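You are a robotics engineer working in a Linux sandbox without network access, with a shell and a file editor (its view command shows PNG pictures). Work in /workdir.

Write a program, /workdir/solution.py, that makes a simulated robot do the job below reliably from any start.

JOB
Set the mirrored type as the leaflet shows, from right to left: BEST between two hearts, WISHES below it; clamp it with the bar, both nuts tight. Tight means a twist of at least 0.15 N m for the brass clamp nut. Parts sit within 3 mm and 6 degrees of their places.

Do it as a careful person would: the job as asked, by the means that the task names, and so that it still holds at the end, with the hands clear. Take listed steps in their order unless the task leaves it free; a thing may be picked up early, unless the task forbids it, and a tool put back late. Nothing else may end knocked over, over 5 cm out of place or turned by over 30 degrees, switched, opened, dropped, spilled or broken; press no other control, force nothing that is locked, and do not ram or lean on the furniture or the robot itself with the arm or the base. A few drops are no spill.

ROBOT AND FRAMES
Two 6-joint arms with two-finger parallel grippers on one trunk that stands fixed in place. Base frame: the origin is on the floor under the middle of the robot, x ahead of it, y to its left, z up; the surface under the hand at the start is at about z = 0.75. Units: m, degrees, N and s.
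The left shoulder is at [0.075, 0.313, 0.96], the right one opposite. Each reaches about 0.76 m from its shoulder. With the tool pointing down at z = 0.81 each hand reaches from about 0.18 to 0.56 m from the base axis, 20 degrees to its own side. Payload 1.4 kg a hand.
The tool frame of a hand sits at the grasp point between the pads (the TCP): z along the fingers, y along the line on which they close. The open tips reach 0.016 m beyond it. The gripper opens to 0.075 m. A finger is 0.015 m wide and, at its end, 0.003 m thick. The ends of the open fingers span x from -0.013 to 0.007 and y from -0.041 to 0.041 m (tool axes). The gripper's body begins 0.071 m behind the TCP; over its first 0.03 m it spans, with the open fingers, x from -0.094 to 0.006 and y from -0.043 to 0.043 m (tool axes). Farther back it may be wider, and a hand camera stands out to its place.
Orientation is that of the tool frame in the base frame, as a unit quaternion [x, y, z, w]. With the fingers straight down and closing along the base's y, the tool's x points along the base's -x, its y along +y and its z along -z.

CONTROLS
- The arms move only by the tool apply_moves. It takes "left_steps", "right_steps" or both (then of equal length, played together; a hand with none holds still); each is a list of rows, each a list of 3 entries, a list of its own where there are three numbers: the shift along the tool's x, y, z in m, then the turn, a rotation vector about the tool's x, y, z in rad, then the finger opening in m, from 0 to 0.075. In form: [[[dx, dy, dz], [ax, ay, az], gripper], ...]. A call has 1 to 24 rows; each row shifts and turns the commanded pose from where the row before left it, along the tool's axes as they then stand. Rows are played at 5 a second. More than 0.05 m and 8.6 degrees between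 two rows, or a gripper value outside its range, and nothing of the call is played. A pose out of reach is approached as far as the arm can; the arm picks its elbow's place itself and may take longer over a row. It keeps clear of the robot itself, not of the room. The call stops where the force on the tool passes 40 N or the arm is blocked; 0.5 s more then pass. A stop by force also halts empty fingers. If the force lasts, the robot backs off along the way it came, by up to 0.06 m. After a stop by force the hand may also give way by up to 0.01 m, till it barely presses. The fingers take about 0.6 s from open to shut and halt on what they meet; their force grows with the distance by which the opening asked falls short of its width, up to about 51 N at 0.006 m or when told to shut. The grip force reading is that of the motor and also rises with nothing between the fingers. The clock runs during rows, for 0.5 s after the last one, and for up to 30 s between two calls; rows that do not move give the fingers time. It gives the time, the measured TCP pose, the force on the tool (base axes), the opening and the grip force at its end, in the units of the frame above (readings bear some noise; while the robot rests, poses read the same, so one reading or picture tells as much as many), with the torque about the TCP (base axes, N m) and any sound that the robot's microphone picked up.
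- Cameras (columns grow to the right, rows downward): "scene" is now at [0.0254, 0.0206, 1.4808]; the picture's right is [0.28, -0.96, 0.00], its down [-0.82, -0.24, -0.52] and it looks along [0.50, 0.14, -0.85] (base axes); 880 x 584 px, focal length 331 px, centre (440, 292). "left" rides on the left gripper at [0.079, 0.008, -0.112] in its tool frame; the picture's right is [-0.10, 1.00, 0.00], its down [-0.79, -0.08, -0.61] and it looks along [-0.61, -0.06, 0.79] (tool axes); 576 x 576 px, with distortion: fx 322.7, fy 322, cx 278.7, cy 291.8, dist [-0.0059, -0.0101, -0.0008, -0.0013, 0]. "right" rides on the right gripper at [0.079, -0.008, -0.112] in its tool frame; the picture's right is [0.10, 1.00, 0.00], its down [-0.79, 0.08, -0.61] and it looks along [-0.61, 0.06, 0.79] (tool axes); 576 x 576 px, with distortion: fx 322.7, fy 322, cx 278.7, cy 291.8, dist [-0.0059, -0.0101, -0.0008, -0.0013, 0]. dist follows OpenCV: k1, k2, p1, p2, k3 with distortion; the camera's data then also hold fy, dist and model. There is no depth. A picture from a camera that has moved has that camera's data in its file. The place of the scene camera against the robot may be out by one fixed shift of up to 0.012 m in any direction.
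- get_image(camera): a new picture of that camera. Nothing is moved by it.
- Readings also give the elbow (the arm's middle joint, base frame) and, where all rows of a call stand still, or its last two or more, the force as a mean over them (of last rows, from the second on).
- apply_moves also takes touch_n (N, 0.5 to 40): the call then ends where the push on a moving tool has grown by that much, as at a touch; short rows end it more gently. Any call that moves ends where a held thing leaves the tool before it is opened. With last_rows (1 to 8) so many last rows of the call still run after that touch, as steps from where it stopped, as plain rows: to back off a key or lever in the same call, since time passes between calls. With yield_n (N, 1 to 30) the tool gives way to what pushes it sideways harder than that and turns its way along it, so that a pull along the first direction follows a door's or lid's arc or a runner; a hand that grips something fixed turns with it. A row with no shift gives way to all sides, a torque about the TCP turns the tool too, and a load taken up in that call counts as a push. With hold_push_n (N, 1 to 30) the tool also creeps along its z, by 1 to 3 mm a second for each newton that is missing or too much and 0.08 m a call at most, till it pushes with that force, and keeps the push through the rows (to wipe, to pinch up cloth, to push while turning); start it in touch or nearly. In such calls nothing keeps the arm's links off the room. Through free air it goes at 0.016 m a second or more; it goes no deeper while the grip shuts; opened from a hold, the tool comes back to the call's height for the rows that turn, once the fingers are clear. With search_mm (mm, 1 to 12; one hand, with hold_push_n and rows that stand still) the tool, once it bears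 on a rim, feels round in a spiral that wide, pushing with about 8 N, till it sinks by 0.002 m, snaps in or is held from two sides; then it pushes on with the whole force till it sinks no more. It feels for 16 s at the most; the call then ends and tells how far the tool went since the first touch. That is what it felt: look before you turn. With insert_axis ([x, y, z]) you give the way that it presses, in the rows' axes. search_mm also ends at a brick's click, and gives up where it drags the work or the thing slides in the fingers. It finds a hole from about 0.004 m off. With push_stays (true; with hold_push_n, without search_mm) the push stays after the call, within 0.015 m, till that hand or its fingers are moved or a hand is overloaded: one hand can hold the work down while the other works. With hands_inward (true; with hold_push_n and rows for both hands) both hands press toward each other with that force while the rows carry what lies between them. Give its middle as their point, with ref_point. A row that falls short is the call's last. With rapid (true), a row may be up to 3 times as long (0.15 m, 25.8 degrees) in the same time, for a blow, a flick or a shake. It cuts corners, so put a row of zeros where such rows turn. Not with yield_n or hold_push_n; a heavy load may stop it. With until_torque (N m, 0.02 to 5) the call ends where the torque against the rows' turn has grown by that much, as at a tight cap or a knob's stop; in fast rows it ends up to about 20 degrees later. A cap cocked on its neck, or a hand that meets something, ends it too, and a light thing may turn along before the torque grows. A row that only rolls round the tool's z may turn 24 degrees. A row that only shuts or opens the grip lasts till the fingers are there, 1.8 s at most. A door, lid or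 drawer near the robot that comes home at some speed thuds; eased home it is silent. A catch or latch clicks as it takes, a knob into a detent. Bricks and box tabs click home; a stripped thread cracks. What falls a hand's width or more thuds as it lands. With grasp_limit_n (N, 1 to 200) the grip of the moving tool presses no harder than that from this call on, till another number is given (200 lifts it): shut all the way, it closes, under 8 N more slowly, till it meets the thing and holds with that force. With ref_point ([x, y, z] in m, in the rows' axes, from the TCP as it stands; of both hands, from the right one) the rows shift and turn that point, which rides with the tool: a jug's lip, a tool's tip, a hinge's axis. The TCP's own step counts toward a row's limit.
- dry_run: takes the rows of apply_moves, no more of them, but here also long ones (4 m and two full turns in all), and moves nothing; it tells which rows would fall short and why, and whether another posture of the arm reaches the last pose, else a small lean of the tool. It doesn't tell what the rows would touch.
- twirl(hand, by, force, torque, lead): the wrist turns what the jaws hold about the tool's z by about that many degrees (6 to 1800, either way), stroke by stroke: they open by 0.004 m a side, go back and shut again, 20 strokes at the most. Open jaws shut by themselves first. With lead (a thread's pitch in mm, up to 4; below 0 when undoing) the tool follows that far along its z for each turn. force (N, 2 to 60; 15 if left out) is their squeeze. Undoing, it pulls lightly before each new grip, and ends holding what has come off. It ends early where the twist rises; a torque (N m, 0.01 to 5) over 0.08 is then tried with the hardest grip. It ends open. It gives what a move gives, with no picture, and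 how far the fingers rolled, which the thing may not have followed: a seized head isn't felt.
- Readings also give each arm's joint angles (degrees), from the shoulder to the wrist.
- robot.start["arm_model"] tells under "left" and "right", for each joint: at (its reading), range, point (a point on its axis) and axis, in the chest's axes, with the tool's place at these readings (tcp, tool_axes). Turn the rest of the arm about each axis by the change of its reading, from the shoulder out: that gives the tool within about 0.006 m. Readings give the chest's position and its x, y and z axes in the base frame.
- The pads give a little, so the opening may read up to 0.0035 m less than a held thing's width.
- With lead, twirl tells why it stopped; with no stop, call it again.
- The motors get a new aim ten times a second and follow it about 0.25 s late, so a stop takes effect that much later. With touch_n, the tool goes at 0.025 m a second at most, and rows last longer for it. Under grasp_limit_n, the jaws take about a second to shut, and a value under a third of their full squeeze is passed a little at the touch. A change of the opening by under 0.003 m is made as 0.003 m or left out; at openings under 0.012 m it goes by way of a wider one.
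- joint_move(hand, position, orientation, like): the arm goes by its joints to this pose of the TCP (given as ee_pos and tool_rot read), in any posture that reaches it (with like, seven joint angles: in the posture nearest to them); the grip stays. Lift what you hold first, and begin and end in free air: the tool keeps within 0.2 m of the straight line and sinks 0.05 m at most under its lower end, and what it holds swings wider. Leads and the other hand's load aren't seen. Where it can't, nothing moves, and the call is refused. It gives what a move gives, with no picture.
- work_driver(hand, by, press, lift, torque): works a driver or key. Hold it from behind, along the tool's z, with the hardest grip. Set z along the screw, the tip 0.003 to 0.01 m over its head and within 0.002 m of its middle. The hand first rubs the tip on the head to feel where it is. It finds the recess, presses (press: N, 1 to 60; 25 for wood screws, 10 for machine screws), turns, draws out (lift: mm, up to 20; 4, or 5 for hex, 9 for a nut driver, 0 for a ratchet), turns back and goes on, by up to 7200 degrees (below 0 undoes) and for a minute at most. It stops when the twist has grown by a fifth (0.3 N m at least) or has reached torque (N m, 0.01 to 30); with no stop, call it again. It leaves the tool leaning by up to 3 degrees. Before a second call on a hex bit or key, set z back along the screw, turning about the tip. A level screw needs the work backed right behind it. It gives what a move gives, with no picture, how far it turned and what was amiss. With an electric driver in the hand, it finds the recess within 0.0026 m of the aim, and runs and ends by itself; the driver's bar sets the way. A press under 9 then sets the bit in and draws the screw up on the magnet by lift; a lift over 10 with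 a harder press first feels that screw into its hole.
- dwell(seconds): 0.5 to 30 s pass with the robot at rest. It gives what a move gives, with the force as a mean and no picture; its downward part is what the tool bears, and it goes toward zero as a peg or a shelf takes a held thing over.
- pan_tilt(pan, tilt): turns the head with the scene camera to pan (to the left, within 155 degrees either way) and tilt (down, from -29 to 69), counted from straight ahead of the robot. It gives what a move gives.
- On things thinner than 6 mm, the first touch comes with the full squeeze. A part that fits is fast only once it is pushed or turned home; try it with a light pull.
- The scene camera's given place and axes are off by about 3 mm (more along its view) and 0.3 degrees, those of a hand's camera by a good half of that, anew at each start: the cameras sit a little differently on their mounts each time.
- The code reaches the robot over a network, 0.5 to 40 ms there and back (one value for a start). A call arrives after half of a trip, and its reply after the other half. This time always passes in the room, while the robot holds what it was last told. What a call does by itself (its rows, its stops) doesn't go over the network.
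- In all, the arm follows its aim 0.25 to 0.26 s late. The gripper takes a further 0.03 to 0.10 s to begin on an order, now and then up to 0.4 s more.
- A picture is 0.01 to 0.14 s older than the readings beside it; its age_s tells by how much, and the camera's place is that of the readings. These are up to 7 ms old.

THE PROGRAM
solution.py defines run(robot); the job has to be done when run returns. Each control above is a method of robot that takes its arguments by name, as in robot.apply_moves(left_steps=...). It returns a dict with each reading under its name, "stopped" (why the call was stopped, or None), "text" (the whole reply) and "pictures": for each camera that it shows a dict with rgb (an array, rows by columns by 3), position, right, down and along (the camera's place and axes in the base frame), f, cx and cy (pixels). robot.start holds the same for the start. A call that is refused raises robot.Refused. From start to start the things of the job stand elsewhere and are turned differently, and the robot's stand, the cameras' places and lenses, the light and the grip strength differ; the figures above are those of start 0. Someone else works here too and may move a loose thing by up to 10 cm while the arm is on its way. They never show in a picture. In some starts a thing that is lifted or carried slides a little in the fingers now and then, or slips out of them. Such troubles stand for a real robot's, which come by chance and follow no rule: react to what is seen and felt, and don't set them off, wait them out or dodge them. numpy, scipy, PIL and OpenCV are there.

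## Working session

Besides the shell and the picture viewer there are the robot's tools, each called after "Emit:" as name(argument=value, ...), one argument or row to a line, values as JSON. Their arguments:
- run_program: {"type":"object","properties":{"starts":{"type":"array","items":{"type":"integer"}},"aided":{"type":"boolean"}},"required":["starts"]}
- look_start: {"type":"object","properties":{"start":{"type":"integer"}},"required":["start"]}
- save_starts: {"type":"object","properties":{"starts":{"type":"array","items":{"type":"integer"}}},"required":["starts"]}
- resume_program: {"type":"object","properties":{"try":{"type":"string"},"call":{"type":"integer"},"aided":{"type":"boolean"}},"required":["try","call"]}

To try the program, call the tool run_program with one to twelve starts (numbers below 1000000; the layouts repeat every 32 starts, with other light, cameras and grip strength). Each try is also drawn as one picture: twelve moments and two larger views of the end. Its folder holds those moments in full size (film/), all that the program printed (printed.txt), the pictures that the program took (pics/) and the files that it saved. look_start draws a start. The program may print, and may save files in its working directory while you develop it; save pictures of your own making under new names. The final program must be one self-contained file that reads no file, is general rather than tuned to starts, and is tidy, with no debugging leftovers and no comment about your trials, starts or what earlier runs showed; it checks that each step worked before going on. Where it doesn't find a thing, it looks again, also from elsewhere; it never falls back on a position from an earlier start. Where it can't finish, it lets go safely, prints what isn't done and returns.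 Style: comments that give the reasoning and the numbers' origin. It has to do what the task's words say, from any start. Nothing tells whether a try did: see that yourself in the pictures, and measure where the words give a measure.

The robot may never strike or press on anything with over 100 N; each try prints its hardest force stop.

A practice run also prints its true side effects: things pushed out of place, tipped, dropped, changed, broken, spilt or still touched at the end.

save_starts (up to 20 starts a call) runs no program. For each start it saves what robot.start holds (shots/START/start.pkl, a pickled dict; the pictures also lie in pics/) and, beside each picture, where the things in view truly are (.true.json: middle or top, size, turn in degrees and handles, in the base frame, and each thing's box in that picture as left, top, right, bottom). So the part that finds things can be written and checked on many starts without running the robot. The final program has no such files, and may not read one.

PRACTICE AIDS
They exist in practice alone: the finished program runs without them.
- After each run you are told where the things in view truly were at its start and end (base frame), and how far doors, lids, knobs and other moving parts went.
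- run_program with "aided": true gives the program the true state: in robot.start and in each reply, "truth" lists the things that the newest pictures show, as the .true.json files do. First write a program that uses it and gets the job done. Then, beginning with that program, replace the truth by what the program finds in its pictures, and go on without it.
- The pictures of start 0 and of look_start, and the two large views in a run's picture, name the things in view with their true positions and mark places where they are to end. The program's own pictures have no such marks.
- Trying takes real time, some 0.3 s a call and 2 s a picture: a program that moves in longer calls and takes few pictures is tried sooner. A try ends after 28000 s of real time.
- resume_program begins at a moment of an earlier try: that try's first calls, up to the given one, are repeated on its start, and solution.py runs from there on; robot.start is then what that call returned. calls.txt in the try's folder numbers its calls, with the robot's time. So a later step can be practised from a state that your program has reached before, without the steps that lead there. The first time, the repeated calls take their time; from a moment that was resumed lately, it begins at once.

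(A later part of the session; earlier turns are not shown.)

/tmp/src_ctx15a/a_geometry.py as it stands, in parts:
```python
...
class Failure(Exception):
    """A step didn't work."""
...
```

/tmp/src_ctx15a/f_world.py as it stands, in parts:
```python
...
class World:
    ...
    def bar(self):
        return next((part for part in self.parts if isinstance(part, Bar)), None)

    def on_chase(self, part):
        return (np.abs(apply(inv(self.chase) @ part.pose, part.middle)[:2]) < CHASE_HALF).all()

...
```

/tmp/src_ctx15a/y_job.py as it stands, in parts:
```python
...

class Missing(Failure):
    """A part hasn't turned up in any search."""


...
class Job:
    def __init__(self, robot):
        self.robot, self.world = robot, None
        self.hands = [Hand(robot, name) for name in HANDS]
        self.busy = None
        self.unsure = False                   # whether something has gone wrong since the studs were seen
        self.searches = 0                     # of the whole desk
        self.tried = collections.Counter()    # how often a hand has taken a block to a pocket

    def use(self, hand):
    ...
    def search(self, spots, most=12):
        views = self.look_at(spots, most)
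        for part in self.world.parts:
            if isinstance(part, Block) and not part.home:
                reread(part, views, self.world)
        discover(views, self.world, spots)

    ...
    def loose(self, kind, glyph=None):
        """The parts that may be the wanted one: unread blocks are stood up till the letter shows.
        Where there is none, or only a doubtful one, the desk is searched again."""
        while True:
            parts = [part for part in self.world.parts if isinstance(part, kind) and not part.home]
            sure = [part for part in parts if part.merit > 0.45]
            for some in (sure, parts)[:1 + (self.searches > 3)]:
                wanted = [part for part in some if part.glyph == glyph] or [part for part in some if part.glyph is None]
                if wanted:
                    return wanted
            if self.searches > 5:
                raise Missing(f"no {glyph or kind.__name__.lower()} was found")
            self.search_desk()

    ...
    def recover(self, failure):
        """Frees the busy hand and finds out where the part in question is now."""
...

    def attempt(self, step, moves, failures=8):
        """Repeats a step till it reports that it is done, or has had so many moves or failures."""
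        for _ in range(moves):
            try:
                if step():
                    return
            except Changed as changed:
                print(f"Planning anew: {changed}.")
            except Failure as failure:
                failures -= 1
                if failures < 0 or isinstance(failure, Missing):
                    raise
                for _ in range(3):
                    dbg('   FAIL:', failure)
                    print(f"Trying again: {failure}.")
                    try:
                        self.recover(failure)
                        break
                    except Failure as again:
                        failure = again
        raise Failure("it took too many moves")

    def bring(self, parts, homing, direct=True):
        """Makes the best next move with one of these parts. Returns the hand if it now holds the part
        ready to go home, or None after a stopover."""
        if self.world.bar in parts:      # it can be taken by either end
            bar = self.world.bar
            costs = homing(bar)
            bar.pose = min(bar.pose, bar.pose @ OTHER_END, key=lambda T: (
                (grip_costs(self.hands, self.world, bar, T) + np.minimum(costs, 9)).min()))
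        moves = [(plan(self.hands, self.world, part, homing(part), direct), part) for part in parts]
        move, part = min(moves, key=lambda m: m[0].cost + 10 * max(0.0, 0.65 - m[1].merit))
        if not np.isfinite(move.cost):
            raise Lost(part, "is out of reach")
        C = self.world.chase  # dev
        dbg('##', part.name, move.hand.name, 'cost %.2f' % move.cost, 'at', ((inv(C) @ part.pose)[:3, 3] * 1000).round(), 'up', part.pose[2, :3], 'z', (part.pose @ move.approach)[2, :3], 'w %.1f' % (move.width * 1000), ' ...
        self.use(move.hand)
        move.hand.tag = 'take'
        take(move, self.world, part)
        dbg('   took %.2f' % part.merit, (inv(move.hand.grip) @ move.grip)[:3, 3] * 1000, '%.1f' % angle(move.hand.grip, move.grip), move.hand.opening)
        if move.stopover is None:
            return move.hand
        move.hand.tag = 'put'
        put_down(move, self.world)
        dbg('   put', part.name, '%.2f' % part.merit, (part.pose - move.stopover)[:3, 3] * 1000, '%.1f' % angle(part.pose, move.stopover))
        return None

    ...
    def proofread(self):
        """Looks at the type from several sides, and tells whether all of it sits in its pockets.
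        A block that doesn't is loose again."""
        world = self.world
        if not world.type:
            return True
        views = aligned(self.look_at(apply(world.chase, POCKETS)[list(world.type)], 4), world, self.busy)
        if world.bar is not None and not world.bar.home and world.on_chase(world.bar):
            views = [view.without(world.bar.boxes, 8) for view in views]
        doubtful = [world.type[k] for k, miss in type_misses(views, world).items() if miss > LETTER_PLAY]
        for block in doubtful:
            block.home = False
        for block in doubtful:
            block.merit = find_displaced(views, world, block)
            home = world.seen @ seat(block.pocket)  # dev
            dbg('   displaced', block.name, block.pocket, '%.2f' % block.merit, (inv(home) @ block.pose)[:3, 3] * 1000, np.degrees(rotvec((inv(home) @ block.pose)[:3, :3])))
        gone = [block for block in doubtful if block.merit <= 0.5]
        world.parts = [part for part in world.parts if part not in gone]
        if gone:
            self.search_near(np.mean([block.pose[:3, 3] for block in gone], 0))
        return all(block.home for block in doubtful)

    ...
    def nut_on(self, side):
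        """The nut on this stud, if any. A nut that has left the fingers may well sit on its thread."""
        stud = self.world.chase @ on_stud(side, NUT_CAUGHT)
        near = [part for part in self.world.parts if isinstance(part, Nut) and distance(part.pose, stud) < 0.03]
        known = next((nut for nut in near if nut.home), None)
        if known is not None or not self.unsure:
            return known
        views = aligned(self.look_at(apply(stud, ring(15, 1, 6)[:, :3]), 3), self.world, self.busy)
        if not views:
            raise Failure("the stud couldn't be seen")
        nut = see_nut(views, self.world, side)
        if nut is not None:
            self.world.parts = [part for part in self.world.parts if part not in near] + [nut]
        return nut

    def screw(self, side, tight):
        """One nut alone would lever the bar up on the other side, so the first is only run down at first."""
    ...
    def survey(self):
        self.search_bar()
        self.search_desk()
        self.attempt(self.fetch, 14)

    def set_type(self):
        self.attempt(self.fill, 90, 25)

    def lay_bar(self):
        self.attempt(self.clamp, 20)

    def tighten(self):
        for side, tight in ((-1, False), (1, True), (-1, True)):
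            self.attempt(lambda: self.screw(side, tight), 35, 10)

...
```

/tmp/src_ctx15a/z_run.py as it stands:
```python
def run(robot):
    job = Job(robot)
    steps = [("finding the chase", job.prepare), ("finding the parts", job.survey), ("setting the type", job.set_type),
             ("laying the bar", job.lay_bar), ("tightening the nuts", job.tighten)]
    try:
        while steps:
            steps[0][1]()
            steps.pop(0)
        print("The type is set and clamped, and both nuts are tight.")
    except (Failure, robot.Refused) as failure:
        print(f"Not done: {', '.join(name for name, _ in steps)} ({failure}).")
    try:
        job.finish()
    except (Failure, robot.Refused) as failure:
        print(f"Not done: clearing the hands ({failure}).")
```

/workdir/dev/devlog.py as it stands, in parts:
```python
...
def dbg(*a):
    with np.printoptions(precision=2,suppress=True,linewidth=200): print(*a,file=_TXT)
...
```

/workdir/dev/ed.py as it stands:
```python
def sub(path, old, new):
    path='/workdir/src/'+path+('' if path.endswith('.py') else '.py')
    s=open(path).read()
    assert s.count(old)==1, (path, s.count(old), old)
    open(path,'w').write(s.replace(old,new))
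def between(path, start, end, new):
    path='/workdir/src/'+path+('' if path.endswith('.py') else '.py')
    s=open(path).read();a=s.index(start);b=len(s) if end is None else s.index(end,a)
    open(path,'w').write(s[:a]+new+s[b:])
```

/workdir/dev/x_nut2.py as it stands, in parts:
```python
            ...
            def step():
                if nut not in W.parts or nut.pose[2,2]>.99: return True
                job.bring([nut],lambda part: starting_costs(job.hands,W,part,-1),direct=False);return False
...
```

View /tmp/a.png

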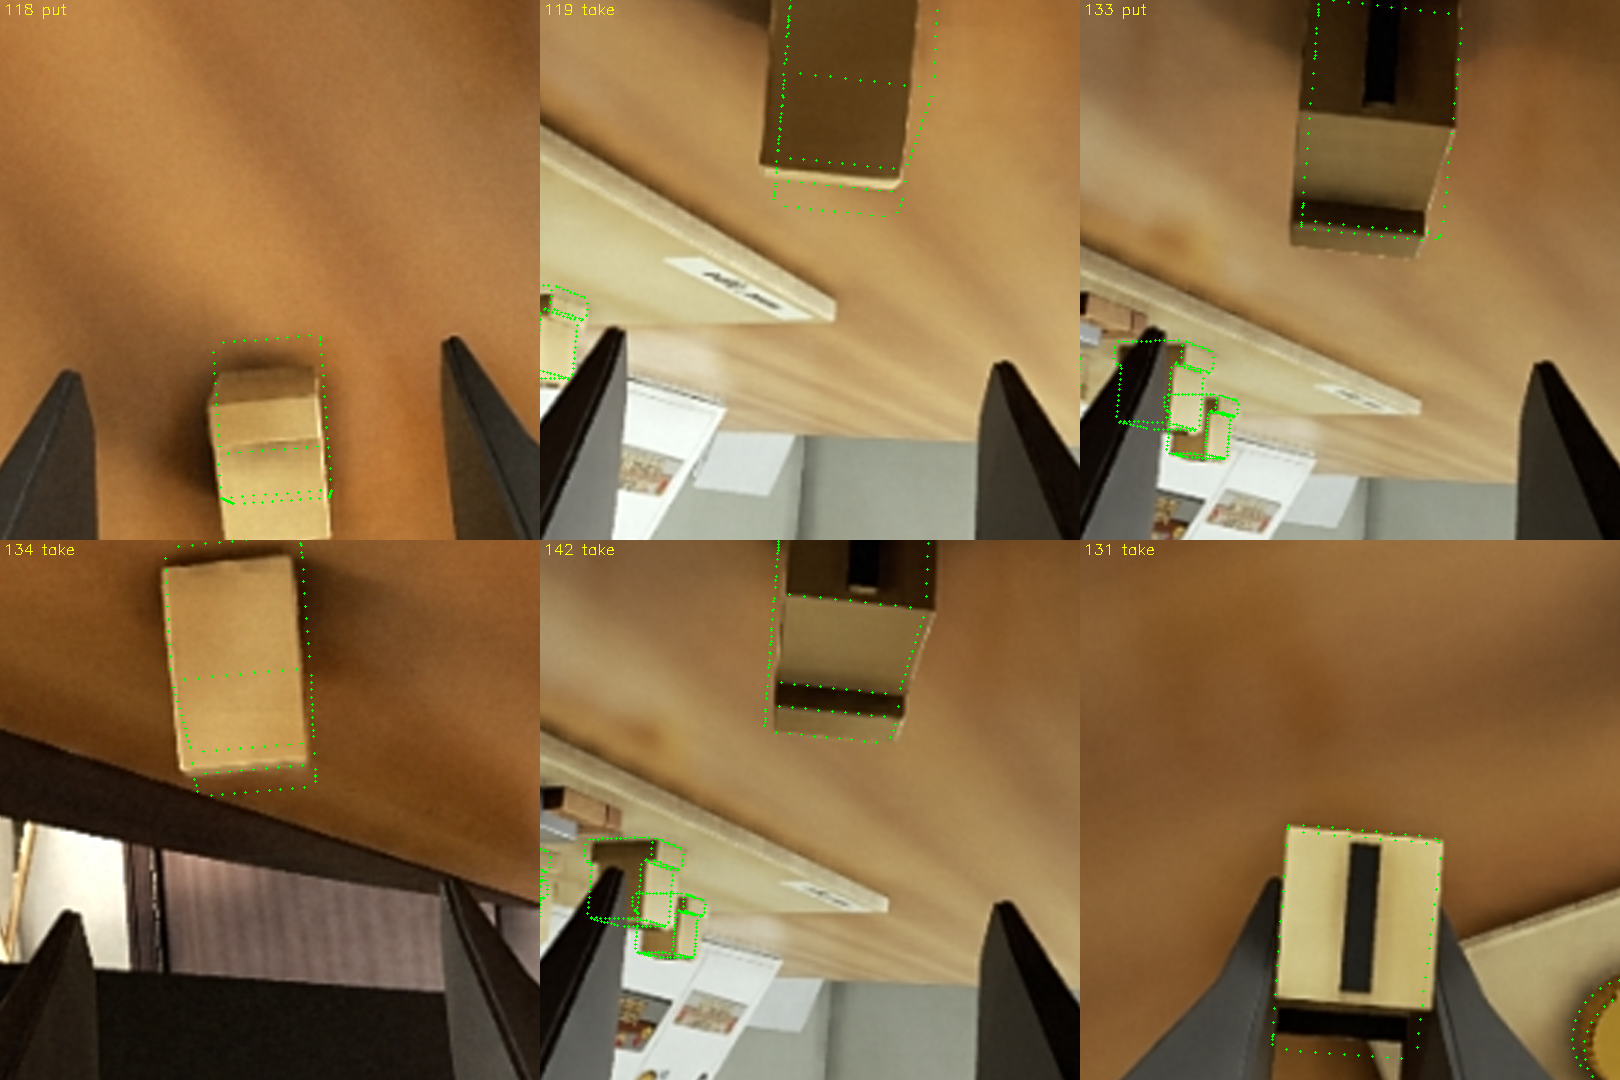

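```bash
cd /workdir && python3 - <<'E'
import sys;sys.path.insert(0,'dev')
from ed import *
# ---- budget
sub('y_job.py','''class Missing(Failure):
    """A part hasn't turned up in any search."""
''','''MOST_FAILURES, MOST_SECONDS = 25, 2700      # the job takes about 1300 s; after that, more trying only risks damage


class Hopeless(Exception):
    """Trying again wouldn't help."""
''')
sub('y_job.py','''raise Missing(f"no''','''raise Hopeless(f"no''')
sub('y_job.py','''        self.searches = 0                     # of the whole desk
''','''        self.searches = 0                     # of the whole desk
        self.failures = 0
''')
between('y_job.py','''    def attempt(self, step, moves''','''    def bring(self''','''    def attempt(self, step):
        """Repeats a step till it reports that it is done."""
        failure = None
        while True:
            if self.failures > MOST_FAILURES or max(hand.reply["clock"] for hand in self.hands) > MOST_SECONDS:
                raise Hopeless(failure or "it has taken too long")
            try:
                if failure is not None:
                    dbg('   FAIL:', failure)
                    print(f"Trying again: {failure}.")
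                    self.recover(failure)
                    failure = None
                elif step():
                    return
            except Changed as changed:
                print(f"Planning anew: {changed}.")
            except Failure as new:
                failure, self.failures = new, self.failures + 1

''')
sub('y_job.py','self.attempt(self.fetch, 14)','self.attempt(self.fetch)')
sub('y_job.py','self.attempt(self.fill, 90, 25)','self.attempt(self.fill)')
sub('y_job.py','self.attempt(self.clamp, 20)','self.attempt(self.clamp)')
sub('y_job.py','self.attempt(lambda: self.screw(side, tight), 35, 10)','self.attempt(lambda: self.screw(side, tight))')
sub('z_run.py','''    except (Failure, robot.Refused) as failure:
        print(f"Not done: {', '.join''','''    except (Failure, Hopeless, robot.Refused) as failure:
        print(f"Not done: {', '.join''')
sub('y_job.py','''        if world.bar is not None and not world.bar.home and world.on_chase(world.bar):
            views =''','''        if not views:
            raise Failure("the chase doesn't show where it was")
        if world.bar is not None and not world.bar.home and world.on_chase(world.bar):
            views =''')
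E
sed -i 's/except Failure as e: print(.GAVE UP.,e)/except (Failure,Hopeless) as e: print("GAVE UP",e)/' dev/x_main.py; cat src/o_nuts.py
```

```text
# ---------------------------------------------------------------- the nuts
# A hand that points straight down hardly reaches the studs, so it may lean, and it turns the nut in
# strokes round the stud's axis rather than round its own. Heights are those of a nut's middle.

NUT_START = STUD_HEIGHT + 5      # mm; it lies on the stud's tip
NUT_CAUGHT = 20.8                # the tip has centred it, and it lies on the thread's first turn
NUT_SEAT = BAR_SEAT + 8 + 5      # it lies on the bar
PITCH = 1.0                      # mm a turn
NUT_WIDTH = 24 * MM
TIGHT = 0.28                     # N m as read; 0.15 are asked for, and friction adds 0.05 to 0.1
JAW_STEP = 15                    # degrees between a nut's jaws


def on_stud(side, height, yaw=0.0, aside=(0, 0)):
    """A nut's pose in the chase's frame; aside is in mm and turns with it."""
    return pose(about(EZ, yaw), [0, side * STUD_Y, height * MM]) @ pose(pos=np.array([*aside, 0]) * MM)


def strokes(costs):
    """From costs by hand and heading, those of clockwise strokes by length (1 to 10 steps), hand and first heading."""
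    worst = np.maximum.accumulate([np.roll(costs, step, 1) for step in range(11)])[1:]
    return worst + (3.0 / np.arange(1, 11)).reshape(-1, *[1] * costs.ndim)


def arc(start, end):
    """The turns of a stroke's rows, the first being that of its beginning."""
    return np.linspace(start, end, int(abs(end - start) / 7.6) + 2)


def starting_costs(hands, world, nut, side):
    """Of each grip for putting the nut on the stud and giving it a first stroke."""
    T = world.chase @ on_stud(side, NUT_CAUGHT)
    costs = grip_costs(hands, world, nut, T) + 1.5 * obliqueness(hands[0], T @ GRIPS[Nut].tools) ** 2
    return strokes(costs).min((0, 2), keepdims=True)[0] + 0 * GRIPS[Nut].widths[:, None, None]


def start_nut(hand, world, side):
    """Puts the nut over the stud and gives it a first stroke."""
    nut = hand.part
    hand.grip = pose(about(EZ, -heading(hand.grip[:3, 0]))) @ hand.grip      # the nut's x now points to the camera
    tools = np.array([world.chase @ on_stud(side, NUT_CAUGHT, yaw) @ hand.grip for yaw in range(0, 360, JAW_STEP)])
    costs = strokes((strain(hand, tools) + crowding(world, tools, hand.width + SLACK, nut))[None])[:, 0]
    if not np.isfinite(costs.min()):
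        raise Failure("there is no room to put the nut on")
    steps, first = np.unravel_index(costs.argmin(), costs.shape)
    first, length = first * JAW_STEP, (steps + 1) * JAW_STEP
    dbg('   first stroke', first, length, costs.min())

    def tool(height, turn, aside=(0, 0)):
        return world.seen @ on_stud(side, height, first - turn, aside) @ hand.grip

    def pressing(push, *where):
        return hand.bearing(tool(*where), apply(world.seen, [0, side * STUD_Y, STUD_HEIGHT * MM]), -push * EZ)

    def place(T):
        return (inv(world.seen @ on_stud(side, 0, first)) @ T @ inv(hand.grip))[:3, 3] / MM

    def note_(tag):
        rel = inv(world.seen) @ hand.pose @ inv(hand.grip)
        dbg('   ' + tag, (rel[:3, 3] - [0, side * STUD_Y, 0]) * 1000, rel[:3, 2], '%.1f' % heading(rel[:3, 0]), hand.opening, hand.reply[hand.name + '_ft_torque'], truth(hand, 'nut'), hand.reply.get('sound'))

    hand.travel(tool(NUT_START + 25, 0), world)
    missed = []
    for _ in range(14):
        aside = next_aim(missed)
        for height in (16, 9):
            hand.steer(tool(NUT_START + height, 0, aside))
        view = hand.look()
        check_held(hand, view, world)
        see_chase(view, world, hand)
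        hand.steer(tool(NUT_START + 3, 0, aside))
        note_('hover')
        hand.play([pressing(push, NUT_START + height, 0, aside)
                   for height, push in ((1, 0), (-1, 0), (-2, 1), (-3, 2), (-3, 2.5))])
        note_('land')
        landing = hand.pose
        try:
            hand.play([pressing(2.5, NUT_START - 3, turn, aside) for turn in arc(0, length)[1:]])
            note_('forth')
            # A nut that has taken the thread doesn't follow a light pull. The joints' friction eats 5 to 11 mm
            # of that, so it is longer where the nut seems to have stayed on the tip.
            turned, pull = hand.pose, 13 * MM if place(hand.pose)[2] < NUT_CAUGHT + 1.4 else 20 * MM
            hand.go(hand.biased(shifted(turned, pull * EZ)), shift=0.005)
        except Failure:
            let_go(hand, hand.width)      # it may be on its thread by now, and must not be pulled at
            raise
        note_('pull')
        if hand.pose[2, 3] < turned[2, 3] + 0.27 * pull:
            break
        hand.play(hand.line(hand.aim, hand.biased(tool(NUT_START + 20, length)), 0.01)
                  + [hand.joints(hand.biased(tool(NUT_START + 25, turn)))[0] for turn in arc(length, 0)[1:]])
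        if place(turned)[2] < NUT_CAUGHT - 2:
            hand.grip = nut.weigh(-8) @ hand.grip
            raise Failure("the nut slides over the thread, so it is upside down")
        if place(turned)[2] > NUT_CAUGHT + 1.4:
            feel_range(hand, place(landing)[2] - NUT_START)
        missed.append(place(landing)[:2])
        dbg('   aim', aside, missed[-1])
    else:
        raise Failure("the nut didn't go onto its stud")
    early = place(landing)[2] < (NUT_START + NUT_CAUGHT) / 2      # else it caught somewhere along the stroke
    nut.side, nut.height, nut.home = side, NUT_CAUGHT - PITCH * length / (360 if early else 720), True
    nut.pose = world.chase @ on_stud(side, nut.height)
    world.parts.append(nut)
    let_go(hand, hand.width)


def see_nut(views, world, side):
    """The nut that these views show on the stud, if any. It is home if it sits square on the thread."""
    for view in views:
        trace(view)
    nuts = [Nut(world.seen @ on_stud(side, height)) for height in (NUT_SEAT, NUT_SEAT + 3, NUT_CAUGHT, NUT_START)]
    for nut in nuts:
        nut.screens = world.type_boxes
        nut.merit = refine(nut, views, loose(2, 3)) * (warmth(nut, views) > Nut.warmth)
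    nut = max(nuts, key=lambda nut: nut.merit)
    # The height shows up to 1.5 mm too great, which would have the nut run into its seat unawares.
    nut.side, nut.height = side, (inv(world.seen) @ nut.pose)[2, 3] / MM - 1.5
    nut.home = nut.height < NUT_CAUGHT + 1.5 and nut.pose[2, 2] > np.cos(np.radians(10))
    dbg('   see nut', ['%.2f' % n.merit for n in nuts], '%.1f' % nut.height, nut.pose[2, :3], nut.home)
    return nut if nut.merit > 0.5 else None


def choose_strokes(hands, world, nut):
    """The hand, its grip at a stroke's beginning, and the stroke's length in degrees."""
    costs = strokes(grip_costs(hands, world, nut, world.chase @ on_stud(nut.side, NUT_CAUGHT)))
    if not np.isfinite(costs.min()):
        raise Failure("there is no room to turn the nut")
    steps, h, j, k, v = np.unravel_index(costs.argmin(), costs.shape)
    return hands[h], GRIPS[Nut].tools[j, k, v], (steps + 1) * JAW_STEP


def turn_nut(hand, world, nut, grip, length, down_to):
    """Turns the nut till it is tight or, by the count of its turns, down to that height."""
    gap = NUT_WIDTH + SLACK + 2 * MM
    # Fingers that reach below the bar's top shut on the bar. Their lowest corner keeps 2.8 mm over it,
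    # and a little more while the nut is high.
    lowest = BAR_SEAT + 8 + 2.8 - apply(grip, finger_points(0, 1, [TIP / MM]))[:, 2].min() / MM

    def tool(turn, lift=0.0):
        return world.seen @ on_stud(nut.side, max(lowest + nut.rise, nut.height - 2.5) + lift, -turn) @ grip

    def take_hold():
        for _ in range(5):
            above = hand.steer(tool(0))
            if above < -1.2 * MM:
                hand.steer(tool(0, 2), gap, by_way_of=[tool(0, 9)])
            elif above < 1.8 * MM:
                break
        hand.play([0.0])
        note_('shut %d %.1f' % (_, above * 1000))

    def check_hold():
        """The pads give by 1.1 to 2 mm on the nut, and by less than 0.5 mm with a finger on the bar."""
        given = NUT_WIDTH - hand.opening
        if not 0.5 * MM < given < 4 * MM:
            nut.rise += 1.0 if given < 4 * MM else 0.0
            let_go(hand, NUT_WIDTH)
            raise Lost(nut) if given > NUT_WIDTH / 2 else Failure("the fingers didn't close on the nut")

    def note_(tag):
        rel = inv(world.seen) @ hand.pose @ inv(grip)
        dbg('   ' + tag, '%.1f' % -heading(rel[:3, 0]), rel[:3, 3] * 1000 - [0, nut.side * 108, 0], 'dq6 %.2f' % np.degrees(hand.q - inverse(hand.name, hand.command)[0])[5], 'M', hand.reply[hand.name + '_ft_torque'][2], hand.reply[hand.name + '_gripper_force'], hand.opening, [t for t in truth(hand, 'clamp') if abs(t[0][1] - 108 * nut.side) < 9 or abs(t[0][1]) < 9] if tag[0] != 's' else '', hand.reply.get('sound'))

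    hand.travel(tool(0, 36), world, gap)
    hand.steer(tool(0, 22))
    see_chase(hand.look(), world, hand)
    for lift in (12, 2):
        hand.steer(tool(0, lift))
    for stroke in itertools.count():
        end, turn, loaded = min(length, (nut.height - down_to) / PITCH * 360), 0.0, 0
        # The seat is soft: the twist builds up over half a turn. There it is read every few degrees, and the
        # grip is taken anew before the fingers, which slip at 0.3 to 0.5 N m, have rolled off the rim.
        free = nut.height - PITCH * end / 360 > NUT_SEAT + 0.3
        take_hold()
        check_hold()
        while turn < end and loaded < 4 and nut.twist < TIGHT:
            turns = arc(turn, end if free else min(end, turn + (12 if max(nut.twists[-3:], default=0) > 0.17 else 30)))
            hand.play([hand.joints(hand.biased(tool(ahead)))[0] for ahead in turns[1:]])
            check_hold()
            turn = turns[-1]
            nut.twists += (hand.reply[hand.name + "_ft_torque"][2],)
            loaded += nut.twists[-1] > 0.17
            note_('stroke %d %.2f' % (stroke, nut.height - PITCH * turn / 360))
        nut.height -= PITCH * turn / 360
        if nut.twist >= TIGHT or nut.height < down_to + 0.05 or stroke > 30:
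            break
        # The joints' friction eats 5 mm of the way up, and as much of the way down.
        hand.steer(tool(0, 2), gap, by_way_of=[tool(back, 9) for back in arc(turn, 0)])
        if stroke % 5 == 4:
            see_chase(hand.look(), world, hand)
    hand.play([gap] + hand.line(hand.aim, lifted(hand.aim, HOVER), 0.015))
    note_('end')
```

```bash
cd /workdir && ls src dev | head -200 && wc -l src/*.py
```

```text
dev:
bar_plan.txt
build.py
cache
cache.stamp
devlog.py
ed.py
glyph_means.pkl
ins.py
ins2.py
keep.sh
lib.py
lint.py
mont.py
show.py
sum.sh
survey.py
t1.py
t10.py
t100.py
t101.py
t102.py
t103.py
t104.py
t105.py
t106.py
t107.py
t108.py
t109.py
t11.py
t110.py
t111.py
t112.py
t113.py
t114.py
t115.py
t116.py
t117.py
t118.py
t119.py
t12.py
t120.py
t121.py
t122.py
t123.py
t124.py
t125.py
t126.py
t127.py
t128.py
t13.py
t14.py
t15.py
t16.py
t17.py
t18.py
t19.py
t2.py
t20.py
t21.py
t22.py
t23.py
t24.py
t25.py
t26.py
t27.py
t28.py
t29.py
t3.py
t30.py
t31.py
t32.py
t33.py
t34.py
t35.py
t36.py
t37.py
t38.py
t39.py
t4.py
t40.py
t41.py
t42.py
t43.py
t44.py
t45.py
t46.py
t47.py
t48.py
t49.py
t5.py
t50.py
t51.py
t52.py
t53.py
t54.py
t55.py
t56.py
t6.py
t60.py
t61.py
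t62.py
t63.py
t64.py
t65.py
t66.py
t67.py
t68.py
t69.py
t7.py
t70.py
t71.py
t72.py
t73.py
t74.py
t75.py
t76.py
t77.py
t8.py
t80.py
t81.py
t82.py
t83.py
t84.py
t9.py
t90.py
t91.py
t92.py
t93.py
t94.py
x_bar.py
x_bar2.py
x_collect.py
x_common.py
x_dry.py
x_grip.py
x_hyst.py
x_ins.py
x_ins2.py
x_ins3.py
x_main.py
x_nut.py
x_nut2.py
x_nutedge.py
x_nutedge2.py
x_osc.py
x_stiff.py
x_stretch.py
x_survey.py
x_survey2.py

src:
0_doc.py
a_geometry.py
b_shapes.py
c_vision.py
d_chase.py
e_parts.py
f_world.py
g_hand.py
h_setup.py
i_survey.py
j_find.py
k_plan.py
l_handle.py
m_type.py
n_bar.py
o_nuts.py
y_job.py
z_run.py
     9 src/0_doc.py
   139 src/a_geometry.py
    74 src/b_shapes.py
   228 src/c_vision.py
    39 src/d_chase.py
   184 src/e_parts.py
    67 src/f_world.py
   268 src/g_hand.py
    57 src/h_setup.py
    42 src/i_survey.py
   300 src/j_find.py
   184 src/k_plan.py
   174 src/l_handle.py
   217 src/m_type.py
   132 src/n_bar.py
   193 src/o_nuts.py
   348 src/y_job.py
    15 src/z_run.py
  2670 total
```

```bash
cd /workdir && cat src/y_job.py src/z_run.py
```

```text
# ---------------------------------------------------------------- the job

MOST_FAILURES, MOST_SECONDS = 25, 2700      # the job takes about 1300 s; after that, more trying only risks damage


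class Hopeless(Exception):
    """Trying again wouldn't help."""


def anywhere(part):
    """The costs of going home for a part that only has to get out of the way."""
    return np.zeros((len(HANDS),) + GRIPS[type(part)].costs.shape)


class Job:
    def __init__(self, robot):
        self.robot, self.world = robot, None
        self.hands = [Hand(robot, name) for name in HANDS]
        self.busy = None
        self.unsure = False                   # whether something has gone wrong since the studs were seen
        self.searches = 0                     # of the whole desk
        self.failures = 0
        self.tried = collections.Counter()    # how often a hand has taken a block to a pocket

    def use(self, hand):
        """Only one arm is over the desk's middle at a time."""
        for other in self.hands:
            if other is not hand:
                other.park(self.world)
        if hand is not None and hand is not self.busy:
            hand.reply = max((one.reply for one in self.hands), key=lambda reply: reply["clock"])
            hand.resync()
        self.busy = hand

    def prepare(self):
        for hand in self.hands:
            hand.play(hand.swing(hand.q, hand.joints(hand.parking)[0]))
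            hand.parked = True
        self.world = World(find_chase(self.robot))
        for hand in self.hands:
            self.use(hand)
            calibrate(hand, self.world)

    def look_at(self, spots, most):
        """Views of these spots, each taken with the arm on its side."""
        views, middle = [], self.world.chase[1, 3] / 2
        self.world.unseen = placed(self.world.chase, [box((-250, -420, -50), (190, 420, 22))])
        try:
            for hand in sorted(self.hands, key=lambda h: h.parked):
                own = spots[(spots[:, 1] - middle) * hand.side >= 0]
                if len(own) > 0.2 * len(spots):
                    self.use(hand)
                    hand.tag = 'survey'
                    views += look_over(hand, self.world, own, most=most)
        finally:
            self.world.unseen = []
        return views

    def search(self, spots, most=12):
        views = self.look_at(spots, most)
        for part in self.world.parts:
            if isinstance(part, Block) and not part.home:
                reread(part, views, self.world)
        discover(views, self.world, spots)

    def search_desk(self):
        """The first search leaves out the chase, and each one the leaflet."""
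        spots = desk_grid(self.world.chase, (-0.23, 0.16), (-0.39, 0.39))
        x, y, _ = apply(inv(self.world.chase), spots).T
        self.searches += 1
        self.search(spots[((x < 0.11) | (y < 0.17)) & ((np.abs(x) > 0.06) | (np.abs(y) > 0.13) | (self.searches > 1))])

    def search_near(self, point):
        """Someone may have moved a thing by 10 cm, and a dropped one rolls about as far."""
        x, y, _ = apply(inv(self.world.chase), point)
        self.search(desk_grid(self.world.chase, (max(x - 0.12, -0.24), min(x + 0.12, 0.17)), (y - 0.12, y + 0.12)), most=5)

    def loose(self, kind, glyph=None):
        """The parts that may be the wanted one: unread blocks are stood up till the letter shows.
        Where there is none, or only a doubtful one, the desk is searched again."""
        while True:
            parts = [part for part in self.world.parts if isinstance(part, kind) and not part.home]
            sure = [part for part in parts if part.merit > 0.45]
            for some in (sure, parts)[:1 + (self.searches > 3)]:
                wanted = [part for part in some if part.glyph == glyph] or [part for part in some if part.glyph is None]
                if wanted:
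                    return wanted
            if self.searches > 5:
                raise Hopeless(f"no {glyph or kind.__name__.lower()} was found")
            self.search_desk()

    def search_bar(self):
        """The head's camera shows roughly where it is, and a hand's camera how it lies."""
        bars = []
        for pan, tilt in HEAD_AIMS:
            self.use(None)
            self.robot.pan_tilt(pan=pan, tilt=tilt)
            overview = View(self.robot.get_image(camera="scene")["pictures"]["scene"])
            ends = spot_bar(overview, self.world)
            # Each end may lie on the desk, on the board, on the rests or on the type.
            options = [[overview.on_plane(end, CHASE_Z + z * MM) for z in (0, -17, -8, 28)] for end in ends]
            bars.append(fit_bar(self.look_at(np.linspace(options[0][0], options[1][0], 9), 4), self.world,
                                [bar_between(a, b) for a, b in itertools.product(*options)]))
            dbg('   bar %.2f' % bars[-1].merit, (inv(self.world.chase) @ bars[-1].pose)[:3, 3] * 1000, bars[-1].pose[:3, 1], bars[-1].pose[:3, 2], truth(self.busy, 'bar'))
            if bars[-1].merit > 0.6:      # the board's edge alone can give up to 0.58
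                break
        if not self.enter_bar(max(bars, key=lambda bar: bar.merit)):
            raise Failure("the bar was not found")

    def enter_bar(self, bar):
        """Takes a bar that has been fitted into the world, if the views bear it out. It is home with both holes
        on the studs; an end that has stayed on a stud's tip lies 19 mm too high."""
        holes = apply(inv(self.world.chase) @ bar.pose, [NEAR_HOLE, apply(OTHER_END, NEAR_HOLE)]) / MM
        dbg('   bar check %.2f' % bar.merit, holes.ravel(), truth(self.busy, 'bar'))
        bar.home = holes[:, 2].max() < BAR_SEAT + 8 and np.abs(np.abs(holes[:, :2]) - [0, STUD_Y / MM]).max() < 5
        if bar.merit > (0.4 if bar.home else 0.5):      # between the rows, half of it is hidden
            bar.pose = self.world.chase @ over_studs(1, BAR_SEAT) if bar.home else bar.pose
            self.world.parts.append(bar)
        return self.world.bar is bar

    def recover(self, failure):
        """Frees the busy hand and finds out where the part in question is now."""
        hand, lost, where, self.unsure = self.busy, None, None, True
        over_chase = hand is not None and self.world.floor(hand.pose[:3, 3]) > BOARD_Z
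        if isinstance(failure, Lost):
            lost, where = failure.part, failure.part.pose[:3, 3]
            self.world.parts.remove(lost)
            self.world.doubts.append(lost.pose)
        if hand is not None:
            if hand.part in self.world.parts:      # it was about to be let go
                hand.part = None
            if hand.part is not None and not hand.holding:
                lost, where, hand.part = hand.part, hand.pose[:3, 3], None
            if hand.part is None and hand.gap == 0:
                hand.play([max(hand.opening, 0.02) + SLACK])
            if hand.pose[2, 3] < CHASE_Z + 0.06:
                hand.go(lifted(hand.aim, HOVER), shift=0.015)
            if hand.part is not None:
                put_down(set_aside(hand, self.world), self.world)
        bar = self.world.bar
        if bar is not None and not bar.home and self.world.on_chase(bar):
            self.world.parts.remove(bar)
        if self.world.bar is None:      # first, as it may hide some of the type
            self.search_bar()
            over_chase |= self.world.on_chase(self.world.bar)
        if over_chase:      # blocks may have been pushed out of their pockets, or something may lie there
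            self.proofread()
            self.search(apply(self.world.chase, POCKETS), 4)
        if lost is not None and not isinstance(lost, Bar):
            self.search_near(where)

    def attempt(self, step):
        """Repeats a step till it reports that it is done."""
        failure = None
        while True:
            if self.failures > MOST_FAILURES or max(hand.reply["clock"] for hand in self.hands) > MOST_SECONDS:
                raise Hopeless(failure or "it has taken too long")
            try:
                if failure is not None:
                    dbg('   FAIL:', failure)
                    print(f"Trying again: {failure}.")
                    self.recover(failure)
                    failure = None
                elif step():
                    return
            except Changed as changed:
                print(f"Planning anew: {changed}.")
            except Failure as new:
                failure, self.failures = new, self.failures + 1

    def bring(self, parts, homing, direct=True):
        """Makes the best next move with one of these parts. Returns the hand if it now holds the part
        ready to go home, or None after a stopover."""
        if self.world.bar in parts:      # it can be taken by either end
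            bar = self.world.bar
            costs = homing(bar)
            bar.pose = min(bar.pose, bar.pose @ OTHER_END, key=lambda T: (
                (grip_costs(self.hands, self.world, bar, T) + np.minimum(costs, 9)).min()))
        moves = [(plan(self.hands, self.world, part, homing(part), direct), part) for part in parts]
        move, part = min(moves, key=lambda m: m[0].cost + 10 * max(0.0, 0.65 - m[1].merit))
        if not np.isfinite(move.cost):
            raise Lost(part, "is out of reach")
        C = self.world.chase  # dev
        dbg('##', part.name, move.hand.name, 'cost %.2f' % move.cost, 'at', ((inv(C) @ part.pose)[:3, 3] * 1000).round(), 'up', part.pose[2, :3], 'z', (part.pose @ move.approach)[2, :3], 'w %.1f' % (move.width * 1000), 'home' if move.stopover is None else ('stop', ((inv(C) @ move.stopover)[:2, 3] * 1000).round(), move.release[2, :3]), 't=%d' % max(h.reply['clock'] for h in self.hands))
        self.use(move.hand)
        move.hand.tag = 'take'
        take(move, self.world, part)
        dbg('   took %.2f' % part.merit, (inv(move.hand.grip) @ move.grip)[:3, 3] * 1000, '%.1f' % angle(move.hand.grip, move.grip), move.hand.opening)
        if move.stopover is None:
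            return move.hand
        move.hand.tag = 'put'
        put_down(move, self.world)
        dbg('   put', part.name, '%.2f' % part.merit, (part.pose - move.stopover)[:3, 3] * 1000, '%.1f' % angle(part.pose, move.stopover))
        return None

    # ---- the steps; each call makes one move and tells whether the step is done

    def fetch(self):
        """Parts behind the board can't be reached past the set type, so they come to the front first."""
        later = copy.copy(self.world)
        later.behind = later.behind + [one for k in range(12) for one in placed(later.chase @ seat(k), Block.shape)]
        for part in self.world.parts:
            wanted = not isinstance(part, Bar) and part.glyph in TEXT + [None] and part.merit > 0.6
            if wanted and apply(inv(later.chase), part.pose[:3, 3])[0] > CHASE_HALF[0]:
                now, then = (grip_costs(self.hands, world, part, part.pose).min() for world in (self.world, later))
                if np.isfinite(now) and then > now + 0.3:
                    self.bring([part], anywhere, direct=False)
                    return False
        return True

    def clear(self):
        """Takes off the chase what has fallen onto it or has left its pocket."""
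        for part in self.world.parts:
            if not part.home and self.world.on_chase(part):
                self.bring([part], anywhere, direct=False)
                return False
        return True

    def fill(self):
        """Sets the first block that is missing; in the end all are looked over once more."""
        if not self.clear():
            return False
        empty = [k for k in range(12) if k not in self.world.type]
        if not empty:
            return self.proofread()
        k = empty[0]
        tried = np.array([1.5 * self.tried[hand, k] for hand in self.hands]).reshape(-1, 1, 1, 1)
        hand = self.bring(self.loose(Block, TEXT[k]), lambda part: setting_costs(self.hands, self.world, part, k) + tried)
        if hand is not None:
            hand.tag = 'set%d' % k
            self.tried[hand, k] += 1
            set_block(hand, self.world, k)
            hand.tag = 'proof'
            hand.travel(shifted(hand.aim, 0.015 * EZ - 0.11 * EX), self.world)
            misses = type_misses(aligned([hand.look()], self.world, hand), self.world)
            dbg('   SET', k, truth_of(hand, self.world.chase, k))
            if k not in misses or max(misses.values()) > LETTER_PLAY:
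                self.proofread()
            checkpoint(self, 'fill%d' % k)
        return False

    def proofread(self):
        """Looks at the type from several sides, and tells whether all of it sits in its pockets.
        A block that doesn't is loose again."""
        world = self.world
        if not world.type:
            return True
        views = aligned(self.look_at(apply(world.chase, POCKETS)[list(world.type)], 4), world, self.busy)
        if not views:
            raise Failure("the chase doesn't show where it was")
        if world.bar is not None and not world.bar.home and world.on_chase(world.bar):
            views = [view.without(world.bar.boxes, 8) for view in views]
        doubtful = [world.type[k] for k, miss in type_misses(views, world).items() if miss > LETTER_PLAY]
        for block in doubtful:
            block.home = False
        for block in doubtful:
            block.merit = find_displaced(views, world, block)
            home = world.seen @ seat(block.pocket)  # dev
            dbg('   displaced', block.name, block.pocket, '%.2f' % block.merit, (inv(home) @ block.pose)[:3, 3] * 1000, np.degrees(rotvec((inv(home) @ block.pose)[:3, :3])))
        gone = [block for block in doubtful if block.merit <= 0.5]
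        world.parts = [part for part in world.parts if part not in gone]
        if gone:
            self.search_near(np.mean([block.pose[:3, 3] for block in gone], 0))
        return all(block.home for block in doubtful)

    def clamp(self):
        bar = self.world.bar
        if bar is None:
            self.search_bar()
        elif len(self.world.type) < len(TEXT) or (self.world.on_chase(bar) and not bar.home):
            bar.home = False      # it comes off, so that the type can be looked over and made good
            self.set_type()
        elif bar.home:
            return True
        else:
            hand = self.bring([bar], lambda part: laying_costs(self.hands, self.world, part))
            if hand is not None:
                hand.tag = 'bar'
                lay_bar(hand, self.world)
                self.world.parts.remove(bar)
                views = self.look_at(apply(self.world.chase, [[0, y * STUD_Y, 0] for y in (-1, -0.8, 0.8, 1)]), 2)
                starts = [self.world.chase @ over_studs(side, BAR_SEAT, tilt) for side, tilt in ((1, 0), (1, 5), (-1, 5))]
                self.enter_bar(fit_bar(views, self.world, starts))
        return False

    def nut_on(self, side):
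        """The nut on this stud, if any. A nut that has left the fingers may well sit on its thread."""
        stud = self.world.chase @ on_stud(side, NUT_CAUGHT)
        near = [part for part in self.world.parts if isinstance(part, Nut) and distance(part.pose, stud) < 0.03]
        known = next((nut for nut in near if nut.home), None)
        if known is not None or not self.unsure:
            return known
        views = aligned(self.look_at(apply(stud, ring(15, 1, 6)[:, :3]), 3), self.world, self.busy)
        if not views:
            raise Failure("the stud couldn't be seen")
        nut = see_nut(views, self.world, side)
        if nut is not None:
            self.world.parts = [part for part in self.world.parts if part not in near] + [nut]
        return nut

    def screw(self, side, tight):
        """One nut alone would lever the bar up on the other side, so the first is only run down at first."""
        nut = self.nut_on(side)
        if nut is not None and not nut.home:
            self.bring([nut], anywhere, direct=False)
            return False
        self.unsure = False
        if nut is None:
            hand = self.bring(self.loose(Nut), lambda part: starting_costs(self.hands, self.world, part, side))
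            if hand is not None:
                hand.tag = 'nut'
                start_nut(hand, self.world, side)
            return False
        if nut.twist < TIGHT:
            hand, grip, length = choose_strokes(self.hands, self.world, nut)
            dbg('## turn', side, hand.name, length, grip[:3, 2], grip[:3, 3] * 1000, 't=%d' % max(h.reply['clock'] for h in self.hands))
            self.use(hand)
            hand.tag = 'turn'
            nut.height = max(nut.height, NUT_SEAT - 1)
            turn_nut(hand, self.world, nut, grip, length, NUT_SEAT + (-3 if tight else 0.4))
        if nut.twist < 0.8 * TIGHT and (tight or nut.height > NUT_SEAT + 0.5):
            raise Lost(nut, "doesn't get tight")
        nut.twists = ()      # the other nut may yet take its load off
        return True

    # ---- the job's parts

    def survey(self):
        self.search_bar()
        self.search_desk()
        self.attempt(self.fetch)

    def set_type(self):
        self.attempt(self.fill)

    def lay_bar(self):
        self.attempt(self.clamp)

    def tighten(self):
        for side, tight in ((-1, False), (1, True), (-1, True)):
            self.attempt(lambda: self.screw(side, tight))

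    def finish(self):
        """Puts down what is still held and takes both hands out of the way."""
        if self.world is not None:
            if self.busy is not None and (self.busy.part is not None or self.busy.gap == 0):
                self.recover(None)
            self.use(None)
def run(robot):
    job = Job(robot)
    steps = [("finding the chase", job.prepare), ("finding the parts", job.survey), ("setting the type", job.set_type),
             ("laying the bar", job.lay_bar), ("tightening the nuts", job.tighten)]
    try:
        while steps:
            steps[0][1]()
            steps.pop(0)
        print("The type is set and clamped, and both nuts are tight.")
    except (Failure, Hopeless, robot.Refused) as failure:
        print(f"Not done: {', '.join(name for name, _ in steps)} ({failure}).")
    try:
        job.finish()
    except (Failure, robot.Refused) as failure:
        print(f"Not done: clearing the hands ({failure}).")
```

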